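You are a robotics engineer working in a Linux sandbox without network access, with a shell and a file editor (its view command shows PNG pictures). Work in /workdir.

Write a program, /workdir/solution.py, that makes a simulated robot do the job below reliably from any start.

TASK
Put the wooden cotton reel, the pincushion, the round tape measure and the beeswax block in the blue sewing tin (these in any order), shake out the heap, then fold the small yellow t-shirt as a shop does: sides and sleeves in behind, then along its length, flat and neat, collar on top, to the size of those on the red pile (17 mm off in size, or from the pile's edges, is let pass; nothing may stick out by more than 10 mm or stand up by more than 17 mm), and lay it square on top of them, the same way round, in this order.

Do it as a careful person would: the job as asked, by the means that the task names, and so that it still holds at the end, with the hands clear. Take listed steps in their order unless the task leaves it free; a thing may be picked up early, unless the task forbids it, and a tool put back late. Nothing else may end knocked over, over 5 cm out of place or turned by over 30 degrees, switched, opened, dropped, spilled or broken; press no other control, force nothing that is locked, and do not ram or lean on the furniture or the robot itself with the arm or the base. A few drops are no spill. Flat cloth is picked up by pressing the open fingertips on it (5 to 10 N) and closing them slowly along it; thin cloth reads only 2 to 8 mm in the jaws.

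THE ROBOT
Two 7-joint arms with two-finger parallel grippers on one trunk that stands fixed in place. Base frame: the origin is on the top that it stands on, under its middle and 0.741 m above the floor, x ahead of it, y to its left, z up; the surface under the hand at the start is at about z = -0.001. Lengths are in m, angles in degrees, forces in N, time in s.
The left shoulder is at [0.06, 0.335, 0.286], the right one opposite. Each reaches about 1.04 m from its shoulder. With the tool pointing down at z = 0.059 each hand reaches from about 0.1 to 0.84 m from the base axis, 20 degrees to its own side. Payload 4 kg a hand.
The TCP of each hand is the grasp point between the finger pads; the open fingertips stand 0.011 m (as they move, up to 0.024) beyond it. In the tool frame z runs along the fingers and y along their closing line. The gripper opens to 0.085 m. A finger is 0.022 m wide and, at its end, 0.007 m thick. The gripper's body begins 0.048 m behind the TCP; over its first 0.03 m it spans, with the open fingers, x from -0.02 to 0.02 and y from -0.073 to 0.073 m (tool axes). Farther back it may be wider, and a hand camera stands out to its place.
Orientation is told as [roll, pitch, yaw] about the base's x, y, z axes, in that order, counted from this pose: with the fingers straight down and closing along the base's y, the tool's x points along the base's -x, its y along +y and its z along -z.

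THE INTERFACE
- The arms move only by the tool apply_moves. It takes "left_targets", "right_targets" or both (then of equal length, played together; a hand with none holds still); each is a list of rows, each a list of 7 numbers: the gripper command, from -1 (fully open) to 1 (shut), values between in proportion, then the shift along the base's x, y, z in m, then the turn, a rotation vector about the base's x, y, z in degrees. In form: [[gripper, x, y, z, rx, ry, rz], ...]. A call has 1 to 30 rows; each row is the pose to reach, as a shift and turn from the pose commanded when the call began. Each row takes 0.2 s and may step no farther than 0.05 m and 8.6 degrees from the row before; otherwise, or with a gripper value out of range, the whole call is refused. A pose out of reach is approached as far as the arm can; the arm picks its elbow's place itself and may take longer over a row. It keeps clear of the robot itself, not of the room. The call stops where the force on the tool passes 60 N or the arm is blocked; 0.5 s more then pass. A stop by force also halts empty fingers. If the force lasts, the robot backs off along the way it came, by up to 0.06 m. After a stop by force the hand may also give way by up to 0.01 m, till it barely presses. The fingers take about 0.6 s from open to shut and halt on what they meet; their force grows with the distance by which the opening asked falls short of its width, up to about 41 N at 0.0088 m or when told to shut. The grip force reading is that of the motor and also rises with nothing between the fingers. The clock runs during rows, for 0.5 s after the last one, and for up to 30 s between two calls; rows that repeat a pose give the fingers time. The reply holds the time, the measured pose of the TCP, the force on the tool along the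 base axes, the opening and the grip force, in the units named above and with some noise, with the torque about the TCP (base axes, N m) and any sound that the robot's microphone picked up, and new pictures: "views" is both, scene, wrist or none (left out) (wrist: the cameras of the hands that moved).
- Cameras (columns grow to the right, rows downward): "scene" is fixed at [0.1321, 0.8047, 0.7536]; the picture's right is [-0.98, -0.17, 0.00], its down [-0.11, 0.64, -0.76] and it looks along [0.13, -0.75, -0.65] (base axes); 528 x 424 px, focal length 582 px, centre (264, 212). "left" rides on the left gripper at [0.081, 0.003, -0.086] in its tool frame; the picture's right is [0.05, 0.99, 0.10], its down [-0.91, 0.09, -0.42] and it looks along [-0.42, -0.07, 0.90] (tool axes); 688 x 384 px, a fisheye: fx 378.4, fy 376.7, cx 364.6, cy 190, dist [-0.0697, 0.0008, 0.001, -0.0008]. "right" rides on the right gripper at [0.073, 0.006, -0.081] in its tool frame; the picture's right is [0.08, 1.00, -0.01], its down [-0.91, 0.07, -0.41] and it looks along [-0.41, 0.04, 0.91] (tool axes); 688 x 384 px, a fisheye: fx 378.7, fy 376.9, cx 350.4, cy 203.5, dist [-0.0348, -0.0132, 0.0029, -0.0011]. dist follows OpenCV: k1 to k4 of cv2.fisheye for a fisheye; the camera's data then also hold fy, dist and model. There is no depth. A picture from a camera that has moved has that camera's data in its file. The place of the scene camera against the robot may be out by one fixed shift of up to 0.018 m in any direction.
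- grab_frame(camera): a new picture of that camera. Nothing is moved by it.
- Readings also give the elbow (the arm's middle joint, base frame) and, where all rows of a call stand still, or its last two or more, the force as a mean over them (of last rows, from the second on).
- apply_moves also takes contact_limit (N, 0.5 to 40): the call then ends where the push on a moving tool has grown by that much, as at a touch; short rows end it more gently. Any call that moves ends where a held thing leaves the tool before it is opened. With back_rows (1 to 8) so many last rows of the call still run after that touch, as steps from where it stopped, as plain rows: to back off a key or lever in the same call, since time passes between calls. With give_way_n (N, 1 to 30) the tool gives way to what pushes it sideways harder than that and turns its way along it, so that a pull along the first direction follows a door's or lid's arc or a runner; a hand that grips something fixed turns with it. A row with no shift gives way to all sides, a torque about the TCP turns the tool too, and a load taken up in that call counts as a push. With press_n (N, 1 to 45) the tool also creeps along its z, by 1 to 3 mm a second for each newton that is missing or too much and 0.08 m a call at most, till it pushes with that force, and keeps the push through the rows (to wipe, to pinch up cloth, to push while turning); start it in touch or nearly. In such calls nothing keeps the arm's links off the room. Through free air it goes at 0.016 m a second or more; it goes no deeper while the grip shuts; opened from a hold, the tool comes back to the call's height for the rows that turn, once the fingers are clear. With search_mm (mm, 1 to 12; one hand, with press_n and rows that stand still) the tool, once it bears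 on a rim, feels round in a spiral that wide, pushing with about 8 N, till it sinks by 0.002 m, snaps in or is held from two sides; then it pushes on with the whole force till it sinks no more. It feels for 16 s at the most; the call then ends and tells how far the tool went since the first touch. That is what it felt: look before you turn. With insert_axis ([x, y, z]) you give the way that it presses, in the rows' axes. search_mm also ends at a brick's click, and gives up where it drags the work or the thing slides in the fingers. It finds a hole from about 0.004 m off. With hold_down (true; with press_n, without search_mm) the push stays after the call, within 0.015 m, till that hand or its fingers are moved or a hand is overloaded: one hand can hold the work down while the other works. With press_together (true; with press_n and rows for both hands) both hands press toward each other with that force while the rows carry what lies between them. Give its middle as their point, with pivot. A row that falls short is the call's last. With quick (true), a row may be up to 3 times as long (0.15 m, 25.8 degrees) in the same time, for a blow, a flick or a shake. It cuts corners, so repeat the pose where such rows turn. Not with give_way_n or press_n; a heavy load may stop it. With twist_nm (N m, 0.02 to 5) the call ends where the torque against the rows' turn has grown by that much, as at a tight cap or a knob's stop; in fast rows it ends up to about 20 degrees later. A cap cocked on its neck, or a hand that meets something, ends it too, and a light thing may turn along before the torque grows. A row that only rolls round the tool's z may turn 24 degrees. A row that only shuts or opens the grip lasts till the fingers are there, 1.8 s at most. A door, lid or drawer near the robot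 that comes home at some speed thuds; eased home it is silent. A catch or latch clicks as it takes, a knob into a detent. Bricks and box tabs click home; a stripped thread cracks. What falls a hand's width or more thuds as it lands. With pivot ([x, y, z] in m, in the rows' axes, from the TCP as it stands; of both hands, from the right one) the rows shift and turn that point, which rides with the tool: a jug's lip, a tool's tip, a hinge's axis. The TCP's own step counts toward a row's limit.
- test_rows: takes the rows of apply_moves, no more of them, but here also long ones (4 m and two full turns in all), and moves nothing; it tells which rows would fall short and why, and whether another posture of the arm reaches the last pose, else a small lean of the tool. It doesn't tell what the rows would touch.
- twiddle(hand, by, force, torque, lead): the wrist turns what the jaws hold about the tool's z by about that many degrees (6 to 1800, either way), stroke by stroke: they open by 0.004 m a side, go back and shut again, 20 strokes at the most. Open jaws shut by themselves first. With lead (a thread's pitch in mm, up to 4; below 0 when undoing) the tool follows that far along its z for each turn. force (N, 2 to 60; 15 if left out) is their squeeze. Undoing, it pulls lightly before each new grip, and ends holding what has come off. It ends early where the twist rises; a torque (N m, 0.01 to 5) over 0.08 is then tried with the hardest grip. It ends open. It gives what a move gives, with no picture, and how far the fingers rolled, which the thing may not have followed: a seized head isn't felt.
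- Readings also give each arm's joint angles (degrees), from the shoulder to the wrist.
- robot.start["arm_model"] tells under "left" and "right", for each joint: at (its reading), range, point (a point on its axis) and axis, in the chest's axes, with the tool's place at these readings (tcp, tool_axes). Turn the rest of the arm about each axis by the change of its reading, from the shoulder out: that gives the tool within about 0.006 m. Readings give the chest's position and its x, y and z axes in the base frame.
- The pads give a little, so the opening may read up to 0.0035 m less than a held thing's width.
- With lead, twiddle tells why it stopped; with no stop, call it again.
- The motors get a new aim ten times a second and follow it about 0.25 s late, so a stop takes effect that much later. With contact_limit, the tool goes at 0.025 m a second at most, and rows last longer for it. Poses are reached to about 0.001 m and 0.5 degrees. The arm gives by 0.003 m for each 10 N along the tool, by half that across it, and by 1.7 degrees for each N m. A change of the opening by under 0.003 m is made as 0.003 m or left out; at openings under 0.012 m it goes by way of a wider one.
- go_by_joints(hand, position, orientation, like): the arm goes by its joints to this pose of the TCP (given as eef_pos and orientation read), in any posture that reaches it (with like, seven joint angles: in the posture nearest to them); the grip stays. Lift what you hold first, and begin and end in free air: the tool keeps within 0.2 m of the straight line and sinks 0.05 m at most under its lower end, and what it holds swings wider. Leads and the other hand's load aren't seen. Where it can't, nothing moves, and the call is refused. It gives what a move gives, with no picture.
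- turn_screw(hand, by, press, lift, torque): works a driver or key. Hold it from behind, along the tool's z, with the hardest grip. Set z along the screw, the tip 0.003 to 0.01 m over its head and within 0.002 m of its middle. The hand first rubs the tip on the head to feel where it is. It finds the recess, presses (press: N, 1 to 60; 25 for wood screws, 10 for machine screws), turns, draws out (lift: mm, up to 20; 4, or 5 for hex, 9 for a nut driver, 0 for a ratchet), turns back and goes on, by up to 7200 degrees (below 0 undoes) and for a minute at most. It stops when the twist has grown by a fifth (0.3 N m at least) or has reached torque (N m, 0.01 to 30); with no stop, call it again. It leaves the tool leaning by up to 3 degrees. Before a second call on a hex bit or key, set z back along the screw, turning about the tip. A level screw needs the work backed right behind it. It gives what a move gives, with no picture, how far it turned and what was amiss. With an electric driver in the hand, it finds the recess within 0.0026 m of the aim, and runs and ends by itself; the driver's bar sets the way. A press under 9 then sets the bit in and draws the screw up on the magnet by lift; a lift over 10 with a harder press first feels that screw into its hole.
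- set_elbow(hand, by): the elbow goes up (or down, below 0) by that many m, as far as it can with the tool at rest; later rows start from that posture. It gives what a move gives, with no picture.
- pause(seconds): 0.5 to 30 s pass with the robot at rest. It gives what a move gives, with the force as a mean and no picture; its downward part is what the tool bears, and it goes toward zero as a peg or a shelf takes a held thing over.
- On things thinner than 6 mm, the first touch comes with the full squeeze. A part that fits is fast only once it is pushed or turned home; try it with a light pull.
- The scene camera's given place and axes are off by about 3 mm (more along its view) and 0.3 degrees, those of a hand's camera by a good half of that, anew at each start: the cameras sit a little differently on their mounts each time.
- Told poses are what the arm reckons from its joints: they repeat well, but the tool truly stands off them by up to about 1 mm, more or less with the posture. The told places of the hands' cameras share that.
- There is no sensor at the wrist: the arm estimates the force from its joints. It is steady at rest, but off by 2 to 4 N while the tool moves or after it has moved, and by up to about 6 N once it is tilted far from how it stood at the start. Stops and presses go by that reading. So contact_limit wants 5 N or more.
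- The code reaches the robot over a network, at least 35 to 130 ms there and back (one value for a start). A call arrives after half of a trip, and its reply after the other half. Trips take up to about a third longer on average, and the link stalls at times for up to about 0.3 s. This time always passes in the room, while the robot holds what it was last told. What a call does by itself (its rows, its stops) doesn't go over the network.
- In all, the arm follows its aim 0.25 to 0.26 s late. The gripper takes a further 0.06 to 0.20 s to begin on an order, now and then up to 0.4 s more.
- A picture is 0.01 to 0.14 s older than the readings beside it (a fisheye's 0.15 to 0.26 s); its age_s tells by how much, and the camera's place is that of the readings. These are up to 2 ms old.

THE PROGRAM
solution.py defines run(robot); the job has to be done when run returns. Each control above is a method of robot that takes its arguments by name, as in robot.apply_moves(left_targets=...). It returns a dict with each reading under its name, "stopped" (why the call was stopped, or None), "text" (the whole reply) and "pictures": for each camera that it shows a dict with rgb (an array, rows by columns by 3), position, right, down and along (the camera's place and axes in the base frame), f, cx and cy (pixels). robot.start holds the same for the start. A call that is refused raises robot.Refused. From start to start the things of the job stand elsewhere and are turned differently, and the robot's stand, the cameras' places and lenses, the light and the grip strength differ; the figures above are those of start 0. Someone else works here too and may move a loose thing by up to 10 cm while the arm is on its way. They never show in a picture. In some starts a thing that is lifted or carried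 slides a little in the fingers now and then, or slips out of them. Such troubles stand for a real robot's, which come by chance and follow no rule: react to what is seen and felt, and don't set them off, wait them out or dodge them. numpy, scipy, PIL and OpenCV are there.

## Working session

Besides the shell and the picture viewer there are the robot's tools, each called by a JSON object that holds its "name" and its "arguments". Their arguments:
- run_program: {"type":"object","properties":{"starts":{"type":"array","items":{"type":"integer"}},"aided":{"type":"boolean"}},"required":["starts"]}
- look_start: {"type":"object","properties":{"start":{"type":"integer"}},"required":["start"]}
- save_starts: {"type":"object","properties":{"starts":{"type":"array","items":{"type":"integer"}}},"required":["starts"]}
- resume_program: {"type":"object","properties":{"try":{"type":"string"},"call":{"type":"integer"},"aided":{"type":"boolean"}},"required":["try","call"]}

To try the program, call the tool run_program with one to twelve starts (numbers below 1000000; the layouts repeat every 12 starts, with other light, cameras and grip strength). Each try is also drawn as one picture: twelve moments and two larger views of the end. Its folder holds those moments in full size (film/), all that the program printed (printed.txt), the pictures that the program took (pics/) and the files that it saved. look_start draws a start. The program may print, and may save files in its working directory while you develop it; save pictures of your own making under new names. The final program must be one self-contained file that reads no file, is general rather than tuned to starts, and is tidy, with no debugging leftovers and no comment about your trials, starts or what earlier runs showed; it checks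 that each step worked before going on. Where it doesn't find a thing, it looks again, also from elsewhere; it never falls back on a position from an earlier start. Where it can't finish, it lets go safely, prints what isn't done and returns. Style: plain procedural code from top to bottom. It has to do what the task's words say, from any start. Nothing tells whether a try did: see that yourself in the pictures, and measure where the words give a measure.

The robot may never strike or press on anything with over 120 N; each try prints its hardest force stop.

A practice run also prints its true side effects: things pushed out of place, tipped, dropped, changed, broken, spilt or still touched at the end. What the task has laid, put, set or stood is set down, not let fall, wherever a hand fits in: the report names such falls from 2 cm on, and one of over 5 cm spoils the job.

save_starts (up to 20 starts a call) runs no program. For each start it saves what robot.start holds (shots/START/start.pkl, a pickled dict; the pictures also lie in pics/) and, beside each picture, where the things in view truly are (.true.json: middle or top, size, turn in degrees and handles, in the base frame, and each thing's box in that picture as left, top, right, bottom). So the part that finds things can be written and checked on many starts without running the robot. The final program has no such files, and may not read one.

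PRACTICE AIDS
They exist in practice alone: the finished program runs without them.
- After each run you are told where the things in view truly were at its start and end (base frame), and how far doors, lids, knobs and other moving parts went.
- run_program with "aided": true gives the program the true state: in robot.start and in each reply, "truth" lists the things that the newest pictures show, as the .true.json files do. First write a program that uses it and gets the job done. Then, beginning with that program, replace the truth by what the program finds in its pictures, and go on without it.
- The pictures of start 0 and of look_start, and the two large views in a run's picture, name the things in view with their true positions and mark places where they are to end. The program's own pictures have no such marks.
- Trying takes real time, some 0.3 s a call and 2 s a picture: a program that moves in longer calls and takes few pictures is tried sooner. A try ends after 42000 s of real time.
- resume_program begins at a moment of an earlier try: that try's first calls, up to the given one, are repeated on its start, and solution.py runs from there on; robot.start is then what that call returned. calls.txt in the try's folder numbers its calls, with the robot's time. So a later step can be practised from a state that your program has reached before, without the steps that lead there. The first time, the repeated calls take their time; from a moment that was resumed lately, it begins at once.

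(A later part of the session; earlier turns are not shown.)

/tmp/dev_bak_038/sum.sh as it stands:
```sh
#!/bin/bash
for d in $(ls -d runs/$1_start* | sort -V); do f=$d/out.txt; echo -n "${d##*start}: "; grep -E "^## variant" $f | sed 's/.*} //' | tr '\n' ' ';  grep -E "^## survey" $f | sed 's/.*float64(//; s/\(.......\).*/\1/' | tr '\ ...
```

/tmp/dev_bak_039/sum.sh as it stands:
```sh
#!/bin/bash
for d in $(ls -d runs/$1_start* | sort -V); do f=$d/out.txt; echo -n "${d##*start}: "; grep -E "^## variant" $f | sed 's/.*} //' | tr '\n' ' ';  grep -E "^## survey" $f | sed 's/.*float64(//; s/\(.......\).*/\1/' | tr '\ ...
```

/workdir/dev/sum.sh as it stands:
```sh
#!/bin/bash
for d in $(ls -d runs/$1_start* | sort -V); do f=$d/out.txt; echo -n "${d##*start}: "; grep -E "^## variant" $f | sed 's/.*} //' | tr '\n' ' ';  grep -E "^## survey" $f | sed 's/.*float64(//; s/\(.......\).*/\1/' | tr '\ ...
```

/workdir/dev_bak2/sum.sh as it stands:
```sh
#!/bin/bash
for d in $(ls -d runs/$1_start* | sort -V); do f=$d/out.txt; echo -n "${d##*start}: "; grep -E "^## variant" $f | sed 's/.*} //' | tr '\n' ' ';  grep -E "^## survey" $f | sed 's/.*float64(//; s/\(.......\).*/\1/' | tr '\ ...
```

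{"name": "run_program", "arguments": {"starts": [0,1,2,3,4,5,6,7,8,9,10,11], "aided": true}}

```text
start 0: the program ran to its end; ended at 476 s after 184 calls; force stops 0; side effects: none; picture: runs/041_start0/film.png
truly, at the start (base frame, m): wooden cotton reel middle [0.423, 0.25, 0.031], turned 168.0 degrees; blue sewing tin inside top [0.415, 0.13, 0.014], turned 97.0 degrees; pincushion middle [0.454, 0.296, 0.03], turned 8.0 degrees; round tape measure middle [0.363, 0.304, 0.019], turned -3.0 degrees; beeswax block middle [0.333, 0.249, 0.02], turned 60.0 degrees; small yellow t-shirt middle [0.125, 0.166, 0.031], its own corners (two of the hem, then the upper outer ends) [[0.135, 0.086, 0.001], [0.121, 0.158, 0.001], [0.223, 0.223, 0.0], [0.051, 0.104, 0.0]], the middle of its top edge [0.142, 0.253, 0.005], 21% lying open; blue sewing tin middle [0.415, 0.13, 0.028], turned 97.0 degrees; mending board middle [0.407, 0.199, 0.005], turned -83.0 degrees; folded red t-shirt middle [0.081, 0.527, 0.031], turned -99.0 degrees; dark willow basket middle [0.402, -0.233, 0.037], turned 14.0 degrees; folded red t-shirt middle [0.08, 0.523, 0.009], turned -101.0 degrees
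truly, at the end (base frame, m): wooden cotton reel middle [0.446, 0.167, 0.035], turned 169.0 degrees; blue sewing tin inside top [0.416, 0.128, 0.014], turned 97.0 degrees; pincushion middle [0.379, 0.157, 0.034], turned 9.0 degrees; round tape measure middle [0.388, 0.096, 0.023], turned -3.0 degrees; beeswax block middle [0.457, 0.102, 0.024], turned 97.0 degrees; small yellow t-shirt middle [0.109, 0.525, 0.053], its own corners (two of the hem, then the upper outer ends) [[0.187, 0.525, 0.049], [0.169, 0.483, 0.055], [0.178, 0.565, 0.052], [0.121, 0.466, 0.054]], the middle of its top edge [0.211, 0.508, 0.026], 26% lying open; folded red t-shirt middle [0.081, 0.527, 0.031], turned -99.0 degrees; folded red t-shirt middle [0.08, 0.523, 0.009], turned -101.0 degrees

start 1: the program ran to its end; ended at 556 s after 209 calls; force stops 0; side effects: none; picture: runs/041_start1/film.png
truly, at the start (base frame, m): wooden cotton reel middle [0.469, 0.173, 0.023], turned -149.0 degrees; blue sewing tin inside top [0.49, 0.042, 0.006], turned 107.0 degrees; pincushion middle [0.472, 0.23, 0.022], turned 50.0 degrees; round tape measure middle [0.393, 0.204, 0.011], turned -54.0 degrees; beeswax block middle [0.424, 0.135, 0.012], turned 85.0 degrees; small yellow t-shirt middle [0.168, 0.163, 0.023], its own corners (two of the hem, then the upper outer ends) [[0.149, 0.084, -0.007], [0.162, 0.157, -0.008], [0.28, 0.183, -0.008], [0.078, 0.129, -0.008]], the middle of its top edge [0.213, 0.239, -0.003], 21% lying open; blue sewing tin middle [0.49, 0.042, 0.02], turned 107.0 degrees; blue shorts middle [0.417, 0.742, 0.043], its own corners (two of the hem, then the upper outer ends) [[0.432, 0.802, 0.012], [0.341, 0.737, 0.012], [0.316, 0.751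, 0.037], [0.416, 0.843, 0.016]], the middle of its top edge [0.336, 0.712, 0.056], 19% lying open; dark willow basket middle [0.391, -0.208, 0.029], turned 12.0 degrees; mending board middle [0.469, 0.109, -0.003], turned -73.0 degrees; wicker basket middle [0.409, 0.736, 0.029], turned 25.0 degrees
truly, at the end (base frame, m): wooden cotton reel middle [0.602, 0.603, 0.016], turned -43.0 degrees; blue sewing tin inside top [0.63, 0.568, -0.005], turned -179.0 degrees; pincushion middle [0.602, 0.537, 0.015], turned 124.0 degrees; round tape measure middle [0.665, 0.542, 0.004], turned 21.0 degrees; beeswax block middle [0.668, 0.606, 0.005], turned -179.0 degrees; small yellow t-shirt middle [0.386, 0.392, 0.017], its own corners (two of the hem, then the upper outer ends) [[0.408, 0.406, -0.007], [0.405, 0.467, -0.002], [0.357, 0.395, 0.043], [0.359, 0.326, -0.008]], the middle of its top edge [0.382, 0.483, 0.009], 18% lying open; folded red t-shirt middle [0.12, 0.504, 0.022], turned -118.0 degrees; folded red t-shirt middle [0.118, 0.505, 0.001], turned -118.0 degrees

start 2: the program ran to its end; ended at 541 s after 226 calls; force stops 0; side effects: none; picture: runs/041_start2/film.png
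truly, at the start (base frame, m): wooden cotton reel middle [0.481, 0.24, 0.025], turned 55.0 degrees; blue sewing tin inside top [0.45, 0.138, 0.008], turned -84.0 degrees; pincushion middle [0.45, 0.32, 0.024], turned -138.0 degrees; round tape measure middle [0.371, 0.301, 0.013], turned 22.0 degrees; beeswax block middle [0.368, 0.236, 0.014], turned 25.0 degrees; small yellow t-shirt middle [0.153, 0.093, 0.024], its own corners (two of the hem, then the upper outer ends) [[0.177, 0.015, -0.006], [0.151, 0.084, -0.006], [0.242, 0.165, -0.006], [0.091, 0.02, -0.006]], the middle of its top edge [0.155, 0.182, -0.002], 21% lying open; blue sewing tin middle [0.45, 0.138, 0.021], turned -84.0 degrees; mending board middle [0.439, 0.198, -0.002], turned -78.0 degrees; dark willow basket middle [0.403, -0.25, 0.03], turned -20.0 degrees; blue shorts middle [0.331, 0.847, 0.044], its own corners (two of the hem, then the upper outer ends) [[0.353, 0.905, 0.014], [0.255, 0.852, 0.014], [0.232, 0.868, 0.038], [0.342, 0.947, 0.017]], the middle of its top edge [0.247, 0.827, 0.058], 20% lying open
truly, at the end (base frame, m): wooden cotton reel middle [0.481, 0.179, 0.029], turned 54.0 degrees; blue sewing tin inside top [0.45, 0.139, 0.008], turned -84.0 degrees; pincushion middle [0.413, 0.167, 0.028], turned -94.0 degrees; round tape measure middle [0.426, 0.107, 0.017], turned 22.0 degrees; beeswax block middle [0.494, 0.114, 0.018], turned 7.0 degrees; small yellow t-shirt middle [0.149, 0.598, 0.041], its own corners (two of the hem, then the upper outer ends) [[0.227, 0.543, 0.045], [0.176, 0.522, 0.042], [0.133, 0.569, 0.053], [0.122, 0.547, 0.053]], the middle of its top edge [0.222, 0.526, 0.039], 24% lying open; blue sewing tin middle [0.45, 0.139, 0.021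], turned -84.0 degrees; folded red t-shirt middle [0.128, 0.54, 0.024], turned -97.0 degrees; mending board middle [0.43, 0.198, -0.002], turned -80.0 degrees; folded red t-shirt middle [0.13, 0.529, 0.003], turned -98.0 degrees

start 3: the program ran to its end; ended at 607 s after 239 calls; force stops 0; side effects: none; picture: runs/041_start3/film.png
truly, at the start (base frame, m): wooden cotton reel middle [0.513, 0.202, 0.025], turned 99.0 degrees; blue sewing tin inside top [0.463, 0.102, 0.008], turned 91.0 degrees; pincushion middle [0.515, 0.264, 0.024], turned -179.0 degrees; round tape measure middle [0.406, 0.274, 0.013], turned 10.0 degrees; beeswax block middle [0.405, 0.216, 0.014], turned -171.0 degrees; small yellow t-shirt middle [0.213, 0.087, 0.024], its own corners (two of the hem, then the upper outer ends) [[0.209, 0.006, -0.006], [0.208, 0.08, -0.006], [0.321, 0.125, -0.006], [0.13, 0.04, -0.006]], the middle of its top edge [0.246, 0.17, -0.002], 21% lying open; blue sewing tin middle [0.463, 0.102, 0.021], turned 91.0 degrees; mending board middle [0.451, 0.16, -0.002], turned -90.0 degrees; folded red t-shirt middle [0.205, 0.502, 0.024], turned -85.0 degrees; dark willow basket middle [0.346, -0.235, 0.03], turned 30.0 degrees; folded red t-shirt middle [0.209, 0.503, 0.003], turned -86.0 degrees
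truly, at the end (base frame, m): wooden cotton reel middle [0.498, 0.132, 0.029], turned 101.0 degrees; blue sewing tin inside top [0.461, 0.098, 0.008], turned 91.0 degrees; pincushion middle [0.43, 0.127, 0.028], turned -179.0 degrees; round tape measure middle [0.434, 0.064, 0.017], turned 10.0 degrees; beeswax block middle [0.5, 0.071, 0.018], turned -179.0 degrees; small yellow t-shirt middle [0.241, 0.516, 0.046], its own corners (two of the hem, then the upper outer ends) [[0.323, 0.542, 0.041], [0.31, 0.5, 0.043], [0.299, 0.561, 0.045], [0.255, 0.459, 0.053]], the middle of its top edge [0.349, 0.525, 0.017], 26% lying open; folded red t-shirt middle [0.208, 0.513, 0.024], turned -85.0 degrees; folded red t-shirt middle [0.213, 0.513, 0.003], turned -87.0 degrees

start 4: the program ran to its end; ended at 963 s after 326 calls; force stops 0; side effects: none; picture: runs/041_start4/film.png
truly, at the start (base frame, m): wooden cotton reel middle [0.48, -0.374, 0.026], turned -80.0 degrees; blue sewing tin inside top [0.448, -0.483, 0.009], turned 88.0 degrees; pincushion middle [0.503, -0.293, 0.025], turned -141.0 degrees; round tape measure middle [0.422, -0.298, 0.014], turned -178.0 degrees; beeswax block middle [0.394, -0.371, 0.015], turned -83.0 degrees; small yellow t-shirt middle [0.158, -0.46, 0.026], its own corners (two of the hem, then the upper outer ends) [[0.159, -0.541, -0.004], [0.154, -0.467, -0.005], [0.263, -0.415, -0.005], [0.078, -0.513, -0.005]], the middle of its top edge [0.184, -0.375, 0.0], 21% lying open; blue sewing tin middle [0.448, -0.483, 0.023], turned 88.0 degrees; mending board middle [0.45, -0.413, 0.0], turned -92.0 degrees; blue shorts middle [0.388, 0.218, 0.046], its own corners (two of the hem, then the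 upper outer ends) [[0.399, 0.28, 0.015], [0.312, 0.209, 0.015], [0.286, 0.221, 0.04], [0.38, 0.319, 0.019]], the middle of its top edge [0.309, 0.184, 0.059], 19% lying open; folded red t-shirt middle [0.201, -0.106, 0.025], turned -79.0 degrees
truly, at the end (base frame, m): wooden cotton reel middle [0.486, -0.47, 0.03], turned -78.0 degrees; blue sewing tin inside top [0.447, -0.489, 0.009], turned 88.0 degrees; pincushion middle [0.413, -0.461, 0.029], turned -140.0 degrees; round tape measure middle [0.415, -0.528, 0.018], turned -177.0 degrees; beeswax block middle [0.482, -0.528, 0.019], turned -91.0 degrees; small yellow t-shirt middle [0.236, -0.098, 0.049], its own corners (two of the hem, then the upper outer ends) [[0.287, -0.045, 0.043], [0.295, -0.142, 0.046], [0.255, -0.08, 0.049], [0.289, -0.139, 0.055]], the middle of its top edge [0.346, -0.1, 0.012], 26% lying open; blue sewing tin middle [0.447, -0.489, 0.023], turned 88.0 degrees; mending board middle [0.45, -0.413, 0.0], turned -92.0 degrees; dark willow basket middle [0.284, -0.821, 0.032], turned 0.0 degrees; folded red t-shirt middle [0.206, -0.106, 0.025], turned -78.0 degrees; folded red t-shirt middle [0.215, -0.104, 0.004], turned -80.0 degrees

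start 5: the program ran to its end; ended at 270 s after 118 calls; force stops 0; side effects: none; picture: runs/041_start5/film.png
truly, at the start (base frame, m): wooden cotton reel middle [0.493, 0.154, 0.031], turned 51.0 degrees; blue sewing tin inside top [0.452, 0.039, 0.014], turned 84.0 degrees; pincushion middle [0.533, 0.203, 0.03], turned 24.0 degrees; round tape measure middle [0.419, 0.219, 0.019], turned 4.0 degrees; beeswax block middle [0.435, 0.147, 0.02], turned -155.0 degrees; small yellow t-shirt middle [0.152, 0.1, 0.03], its own corners (two of the hem, then the upper outer ends) [[0.172, 0.021, 0.0], [0.15, 0.092, 0.0], [0.243, 0.169, 0.0], [0.087, 0.03, 0.0]], the middle of its top edge [0.158, 0.189, 0.005], 21% lying open; blue sewing tin middle [0.452, 0.039, 0.027], turned 84.0 degrees; mending board middle [0.459, 0.108, 0.004], turned -96.0 degrees; dark willow basket middle [0.339, -0.324, 0.036], turned -1.0 degrees; folded red t-shirt middle [0.179, 0.505, 0.03], turned -104.0 degrees; folded red t-shirt middle [0.179, 0.497, 0.009], turned -105.0 degrees
truly, at the end (base frame, m): wooden cotton reel middle [0.397, 0.037, 0.035], turned 91.0 degrees; blue sewing tin inside top [0.452, 0.038, 0.014], turned 84.0 degrees; pincushion middle [0.479, 0.007, 0.034], turned 19.0 degrees; round tape measure middle [0.488, 0.069, 0.023], turned 4.0 degrees; beeswax block middle [0.421, 0.075, 0.024], turned 174.0 degrees; small yellow t-shirt middle [0.152, 0.1, 0.03], its own corners (two of the hem, then the upper outer ends) [[0.172, 0.021, 0.0], [0.15, 0.092, 0.0], [0.243, 0.169, 0.0], [0.087, 0.03, 0.0]], the middle of its top edge [0.158, 0.189, 0.005], 21% lying open; folded red t-shirt middle [0.179, 0.505, 0.03], turned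 -104.0 degrees; folded red t-shirt middle [0.179, 0.497, 0.009], turned -105.0 degrees

start 6: the program ran to its end; ended at 622 s after 213 calls; force stops 0; side effects: none; picture: runs/041_start6/film.png
truly, at the start (base frame, m): wooden cotton reel middle [0.471, 0.147, 0.023], turned 156.0 degrees; blue sewing tin inside top [0.478, 0.024, 0.006], turned 124.0 degrees; pincushion middle [0.439, 0.198, 0.022], turned 138.0 degrees; round tape measure middle [0.38, 0.166, 0.011], turned 160.0 degrees; beeswax block middle [0.386, 0.081, 0.012], turned -141.0 degrees; small yellow t-shirt middle [0.184, 0.113, 0.023], its own corners (two of the hem, then the upper outer ends) [[0.181, 0.032, -0.007], [0.18, 0.105, -0.007], [0.292, 0.151, -0.008], [0.102, 0.064, -0.008]], the middle of its top edge [0.217, 0.196, -0.004], 21% lying open; blue sewing tin middle [0.478, 0.024, 0.02], turned 124.0 degrees; mending board middle [0.452, 0.078, -0.003], turned -67.0 degrees; blue shorts middle [0.444, 0.724, 0.043], its own corners (two of the hem, then the upper outer ends) [[0.507, 0.717, 0.012], [0.43, 0.798, 0.012], [0.44, 0.825, 0.037], [0.544, 0.738, 0.016]], the middle of its top edge [0.405, 0.8, 0.056], 20% lying open; dark willow basket middle [0.297, -0.299, 0.029], turned -14.0 degrees; wicker basket middle [0.437, 0.73, 0.029], turned -57.0 degrees; folded red t-shirt middle [0.171, 0.513, 0.022], turned -82.0 degrees; folded red t-shirt middle [0.176, 0.515, 0.001], turned -84.0 degrees
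truly, at the end (base frame, m): wooden cotton reel middle [0.493, 0.071, 0.027], turned 156.0 degrees; blue sewing tin inside top [0.481, 0.025, 0.006], turned 125.0 degrees; pincushion middle [0.435, 0.032, 0.026], turned -176.0 degrees; round tape measure middle [0.474, -0.02, 0.015], turned 160.0 degrees; beeswax block middle [0.529, 0.022, 0.016], turned -144.0 degrees; small yellow t-shirt middle [0.203, 0.53, 0.044], its own corners (two of the hem, then the upper outer ends) [[0.283, 0.573, 0.039], [0.278, 0.506, 0.043], [0.233, 0.552, 0.042], [0.247, 0.479, 0.046]], the middle of its top edge [0.305, 0.531, 0.015], 27% lying open; blue sewing tin middle [0.481, 0.025, 0.02], turned 125.0 degrees; mending board middle [0.452, 0.078, -0.003], turned -67.0 degrees; folded red t-shirt middle [0.17, 0.523, 0.022], turned -82.0 degrees; folded red t-shirt middle [0.178, 0.524, 0.001], turned -84.0 degrees

start 7: the program ran to its end; ended at 832 s after 294 calls; force stops 1, the hardest at 83 N; side effects: none; picture: runs/041_start7/film.png
truly, at the start (base frame, m): wooden cotton reel middle [0.332, 0.143, 0.026], turned 35.0 degrees; blue sewing tin inside top [0.395, 0.043, 0.009], turned 142.0 degrees; pincushion middle [0.247, 0.173, 0.025], turned 81.0 degrees; round tape measure middle [0.21, 0.102, 0.014], turned 67.0 degrees; beeswax block middle [0.285, 0.079, 0.015], turned -70.0 degrees; small yellow t-shirt middle [0.171, -0.161, 0.026], its own corners (two of the hem, then the upper outer ends) [[0.237, -0.208, -0.004], [0.174, -0.169, -0.004], [0.196, -0.05, -0.005], [0.167, -0.257, -0.005]], the middle of its top edge [0.117, -0.091, 0.0], 21% lying open; blue sewing tin middle [0.395, 0.043, 0.023], turned 142.0 degrees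; dark willow basket middle [0.517, -0.305, 0.032], turned 36.0 degrees; mending board middle [0.33, 0.077, 0.0], turned -33.0 degrees
truly, at the end (base frame, m): wooden cotton reel middle [0.155, 0.497, 0.019], turned 115.0 degrees; blue sewing tin inside top [0.207, 0.491, -0.002], turned -140.0 degrees; pincushion middle [0.201, 0.447, 0.018], turned 159.0 degrees; round tape measure middle [0.247, 0.486, 0.007], turned 145.0 degrees; beeswax block middle [0.204, 0.539, 0.008], turned 39.0 degrees; small yellow t-shirt middle [0.201, 0.174, 0.028], its own corners (two of the hem, then the upper outer ends) [[0.26, 0.269, 0.02], [0.259, 0.133, 0.049], [0.223, 0.152, 0.055], [0.251, 0.17, 0.032]], the middle of its top edge [0.245, 0.171, 0.06], 18% lying open

start 8: the program ran to its end; ended at 541 s after 202 calls; force stops 0; side effects: none; picture: runs/041_start8/film.png
truly, at the start (base frame, m): wooden cotton reel middle [0.518, -0.006, 0.032], turned -38.0 degrees; blue sewing tin inside top [0.421, -0.092, 0.015], turned 76.0 degrees; pincushion middle [0.519, 0.073, 0.031], turned 48.0 degrees; round tape measure middle [0.454, 0.085, 0.02], turned 134.0 degrees; beeswax block middle [0.406, 0.021, 0.021], turned -32.0 degrees; small yellow t-shirt middle [0.178, -0.023, 0.032], its own corners (two of the hem, then the upper outer ends) [[0.179, -0.104, 0.001], [0.174, -0.031, 0.001], [0.283, 0.022, 0.001], [0.098, -0.076, 0.001]], the middle of its top edge [0.205, 0.061, 0.006], 21% lying open; blue sewing tin middle [0.421, -0.092, 0.029], turned 76.0 degrees; mending board middle [0.451, -0.027, 0.006], turned -110.0 degrees; folded red t-shirt middle [0.273, 0.348, 0.031], turned -115.0 degrees; folded red t-shirt middle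 [0.271, 0.339, 0.01], turned -117.0 degrees; dark willow basket middle [0.268, -0.4, 0.038], turned -14.0 degrees
truly, at the end (base frame, m): wooden cotton reel middle [0.374, -0.112, 0.036], turned -37.0 degrees; blue sewing tin inside top [0.418, -0.09, 0.015], turned 76.0 degrees; pincushion middle [0.443, -0.124, 0.035], turned 93.0 degrees; round tape measure middle [0.454, -0.065, 0.024], turned 135.0 degrees; beeswax block middle [0.389, -0.048, 0.025], turned -14.0 degrees; small yellow t-shirt middle [0.301, 0.336, 0.053], its own corners (two of the hem, then the upper outer ends) [[0.398, 0.327, 0.052], [0.365, 0.283, 0.051], [0.346, 0.314, 0.055], [0.302, 0.281, 0.055]], the middle of its top edge [0.399, 0.303, 0.041], 26% lying open; folded red t-shirt middle [0.273, 0.349, 0.031], turned -116.0 degrees; folded red t-shirt middle [0.273, 0.337, 0.01], turned -117.0 degrees; dark willow basket middle [0.268, -0.4, 0.038], turned -14.0 degrees; blue sewing tin middle [0.418, -0.09, 0.029], turned 76.0 degrees

start 9: the program ran to its end; ended at 587 s after 223 calls; force stops 0; side effects: none; picture: runs/041_start9/film.png
truly, at the start (base frame, m): wooden cotton reel middle [0.418, 0.3, 0.023], turned 77.0 degrees; blue sewing tin inside top [0.415, 0.177, 0.006], turned 111.0 degrees; pincushion middle [0.396, 0.352, 0.022], turned 87.0 degrees; round tape measure middle [0.289, 0.313, 0.011], turned -104.0 degrees; beeswax block middle [0.313, 0.256, 0.012], turned -174.0 degrees; small yellow t-shirt middle [0.102, 0.154, 0.023], its own corners (two of the hem, then the upper outer ends) [[0.108, 0.073, -0.007], [0.098, 0.146, -0.008], [0.204, 0.205, -0.008], [0.026, 0.096, -0.008]], the middle of its top edge [0.124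, 0.24, -0.004], 21% lying open; blue sewing tin middle [0.415, 0.177, 0.02], turned 111.0 degrees; dark willow basket middle [0.348, -0.216, 0.029], turned -11.0 degrees; mending board middle [0.386, 0.233, -0.003], turned -65.0 degrees
truly, at the end (base frame, m): wooden cotton reel middle [0.42, 0.936, 0.016], turned 67.0 degrees; blue sewing tin inside top [0.392, 0.892, -0.005], turned 101.0 degrees; pincushion middle [0.354, 0.919, 0.015], turned 77.0 degrees; round tape measure middle [0.368, 0.859, 0.004], turned -113.0 degrees; beeswax block middle [0.434, 0.871, 0.005], turned -167.0 degrees; small yellow t-shirt middle [0.341, 0.192, 0.006], its own corners (two of the hem, then the upper outer ends) [[0.383, -0.048, -0.007], [0.446, 0.209, 0.004], [0.19, 0.405, 0.011], [0.532, 0.105, -0.004]], the middle of its top edge [0.407, 0.324, 0.004], 54% lying open; folded red t-shirt middle [-0.009, 0.503, 0.022], turned -77.0 degrees; folded red t-shirt middle [-0.005, 0.5, 0.001], turned -78.0 degrees

start 10: the program ran to its end; ended at 506 s after 199 calls; force stops 0; side effects: none; picture: runs/041_start10/film.png
truly, at the start (base frame, m): wooden cotton reel middle [0.477, 0.137, 0.028], turned 13.0 degrees; blue sewing tin inside top [0.41, 0.017, 0.011], turned 88.0 degrees; pincushion middle [0.461, 0.19, 0.027], turned -15.0 degrees; round tape measure middle [0.365, 0.191, 0.016], turned -57.0 degrees; beeswax block middle [0.37, 0.135, 0.017], turned -159.0 degrees; small yellow t-shirt middle [0.171, 0.076, 0.028], its own corners (two of the hem, then the upper outer ends) [[0.16, -0.005, -0.003], [0.165, 0.069, -0.003], [0.281, 0.105, -0.003], [0.084, 0.035, -0.003]], the middle of its top edge [0.21, 0.155, 0.001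], 21% lying open; blue sewing tin middle [0.41, 0.017, 0.024], turned 88.0 degrees; mending board middle [0.413, 0.087, 0.001], turned -92.0 degrees; folded red t-shirt middle [0.191, 0.504, 0.027], turned -100.0 degrees; dark willow basket middle [0.314, -0.279, 0.033], turned -8.0 degrees; folded red t-shirt middle [0.192, 0.496, 0.006], turned -101.0 degrees
truly, at the end (base frame, m): wooden cotton reel middle [0.372, -0.011, 0.032], turned 13.0 degrees; blue sewing tin inside top [0.408, 0.02, 0.011], turned 89.0 degrees; pincushion middle [0.436, -0.015, 0.031], turned -16.0 degrees; round tape measure middle [0.441, 0.049, 0.02], turned -56.0 degrees; beeswax block middle [0.373, 0.052, 0.021], turned -91.0 degrees; small yellow t-shirt middle [0.223, 0.508, 0.05], its own corners (two of the hem, then the upper outer ends) [[0.311, 0.517, 0.047], [0.296, 0.484, 0.045], [0.244, 0.427, 0.048], [0.232, 0.457, 0.063]], the middle of its top edge [0.333, 0.5, 0.034], 25% lying open; folded red t-shirt middle [0.191, 0.504, 0.027], turned -99.0 degrees; folded red t-shirt middle [0.194, 0.496, 0.006], turned -101.0 degrees

start 11: the program ran to its end; ended at 859 s after 299 calls; force stops 0; side effects: none; picture: runs/041_start11/film.png
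truly, at the start (base frame, m): wooden cotton reel middle [0.36, 0.068, 0.026], turned -79.0 degrees; blue sewing tin inside top [0.39, -0.043, 0.009], turned -46.0 degrees; pincushion middle [0.321, 0.126, 0.025], turned -8.0 degrees; round tape measure middle [0.247, 0.062, 0.014], turned 72.0 degrees; beeswax block middle [0.304, 0.023, 0.015], turned 53.0 degrees; small yellow t-shirt middle [0.094, -0.114, 0.026], its own corners (two of the hem, then the upper outer ends) [[0.133, -0.186, -0.005], [0.094, -0.123, -0.005], [0.167, -0.026, -0.005], [0.048, -0.198, -0.005]], the middle of its top edge [0.079, -0.027, 0.0], 21% lying open; dark willow basket middle [0.471, -0.372, 0.032], turned 4.0 degrees; blue sewing tin middle [0.39, -0.043, 0.023], turned -46.0 degrees; mending board middle [0.352, 0.013, 0.0], turned -48.0 degrees
truly, at the end (base frame, m): wooden cotton reel middle [0.399, -0.002, 0.03], turned -80.0 degrees; blue sewing tin inside top [0.393, -0.046, 0.009], turned -46.0 degrees; pincushion middle [0.347, -0.039, 0.029], turned -7.0 degrees; round tape measure middle [0.395, -0.085, 0.018], turned 72.0 degrees; beeswax block middle [0.442, -0.038, 0.019], turned 45.0 degrees; small yellow t-shirt middle [-0.046, 0.181, 0.047], its own corners (two of the hem, then the upper outer ends) [[-0.004, 0.245, 0.045], [0.013, 0.208, 0.043], [-0.005, 0.235, 0.046], [-0.027, 0.17, 0.05]], the middle of its top edge [0.027, 0.241, 0.002], 25% lying open; folded red t-shirt middle [-0.082, 0.163, 0.025], turned -53.0 degrees; folded red t-shirt middle [-0.078, 0.17, 0.004], turned -52.0 degrees; blue shorts middle [-0.178, 0.475, 0.046], its own corners (two of the hem, then the upper outer ends) [[-0.14, 0.525, 0.015], [-0.249, 0.5, 0.015], [-0.267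, 0.523, 0.039], [-0.139, 0.568, 0.019]], the middle of its top edge [-0.264, 0.48, 0.059], 20% lying open
```

```bash
cd /workdir && dev/sum.sh 041 220
```

```text
0: (0, -0.001) -0.0004 ov 0.9;ov 0.96;ov 0.89;ov 0.91;ov 0.86;real total 1526;
1: (1, -0.009) -0.0089 ov 0.94;ov 0.95;ov 0.84;ov 0.79;AGAIN: the folded shirt is out of shape;AGAIN: the cloth left a hand;AGAIN: the yellow shirt is not to be seen; put_shirt_away;<run_path>.Failed: the shirt could not be folded;real total 1
2: (2, -0.007) -0.0088 ov 0.95;ov 0.95;ov 0.89;ov 0.88;ov 0.88;ov 0.81;real total 1846;
3: (3, -0.007) -0.0067 ov 0.92;ov 0.94;ov 0.92;ov 0.91;ov 0.89;ov 0.88;ov 0.87;real total 1683;
4: (4, -0.006) -0.0054 ov 0.94;ov 0.95;AGAIN: a side is not folded in straight;ov 0.92;ov 0.96;cost 3090 fold;AGAIN: the arms do not reach;ov 0.93;ov 0.95;ov 0.85;ov 0.85;ov 0.9;ov 0.86;real total 3252;
5: (5, -0.001) -0.0006  move_tin; see_tin;<run_path>.Failed: the tin is not to be seen;real total 302;
6: (6, -0.009) -0.0081 ov 0.92;ov 0.94;ov 0.91;ov 0.91;ov 0.89;ov 0.9;ov 0.89;ov 0.9;real total 1833;
7: (7, -0.006) -0.0054 ov 0.94;ov 0.94;ov 0.93;ov 0.93;AGAIN: an arm has no room for its move;AGAIN: an arm has no room for its move;AGAIN: the yellow shirt is not to be seen; put_shirt_away;<run_path>.Failed: the shirt could not be folded;rea
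8: (8, 0.0) 0.00070 ov 0.95;ov 0.96;ov 0.86;ov 0.86;ov 0.87;ov 0.9;real total 1553;
9: (9, -0.009) -0.0088 ov 0.93;ov 0.9;AGAIN: the fingers find no cloth;ov 0.53;AGAIN: the shirt is still tangled;ov 0.7;AGAIN: the shirt is still tangled; put_shirt_away;<run_path>.Failed: the shirt could not be folded;real total 2254;
10: (10, -0.004) -0.0042 ov 0.93;ov 0.95;ov 0.85;ov 0.84;ov 0.87;ov 0.89;real total 1582;
11: (11, -0.006) -0.0056 ov 0.93;ov 0.94;ov 0.91;ov 0.91;ov 0.87;ov 0.9;ov 0.88;ov 0.88;ov 0.87;real total 2067;
```

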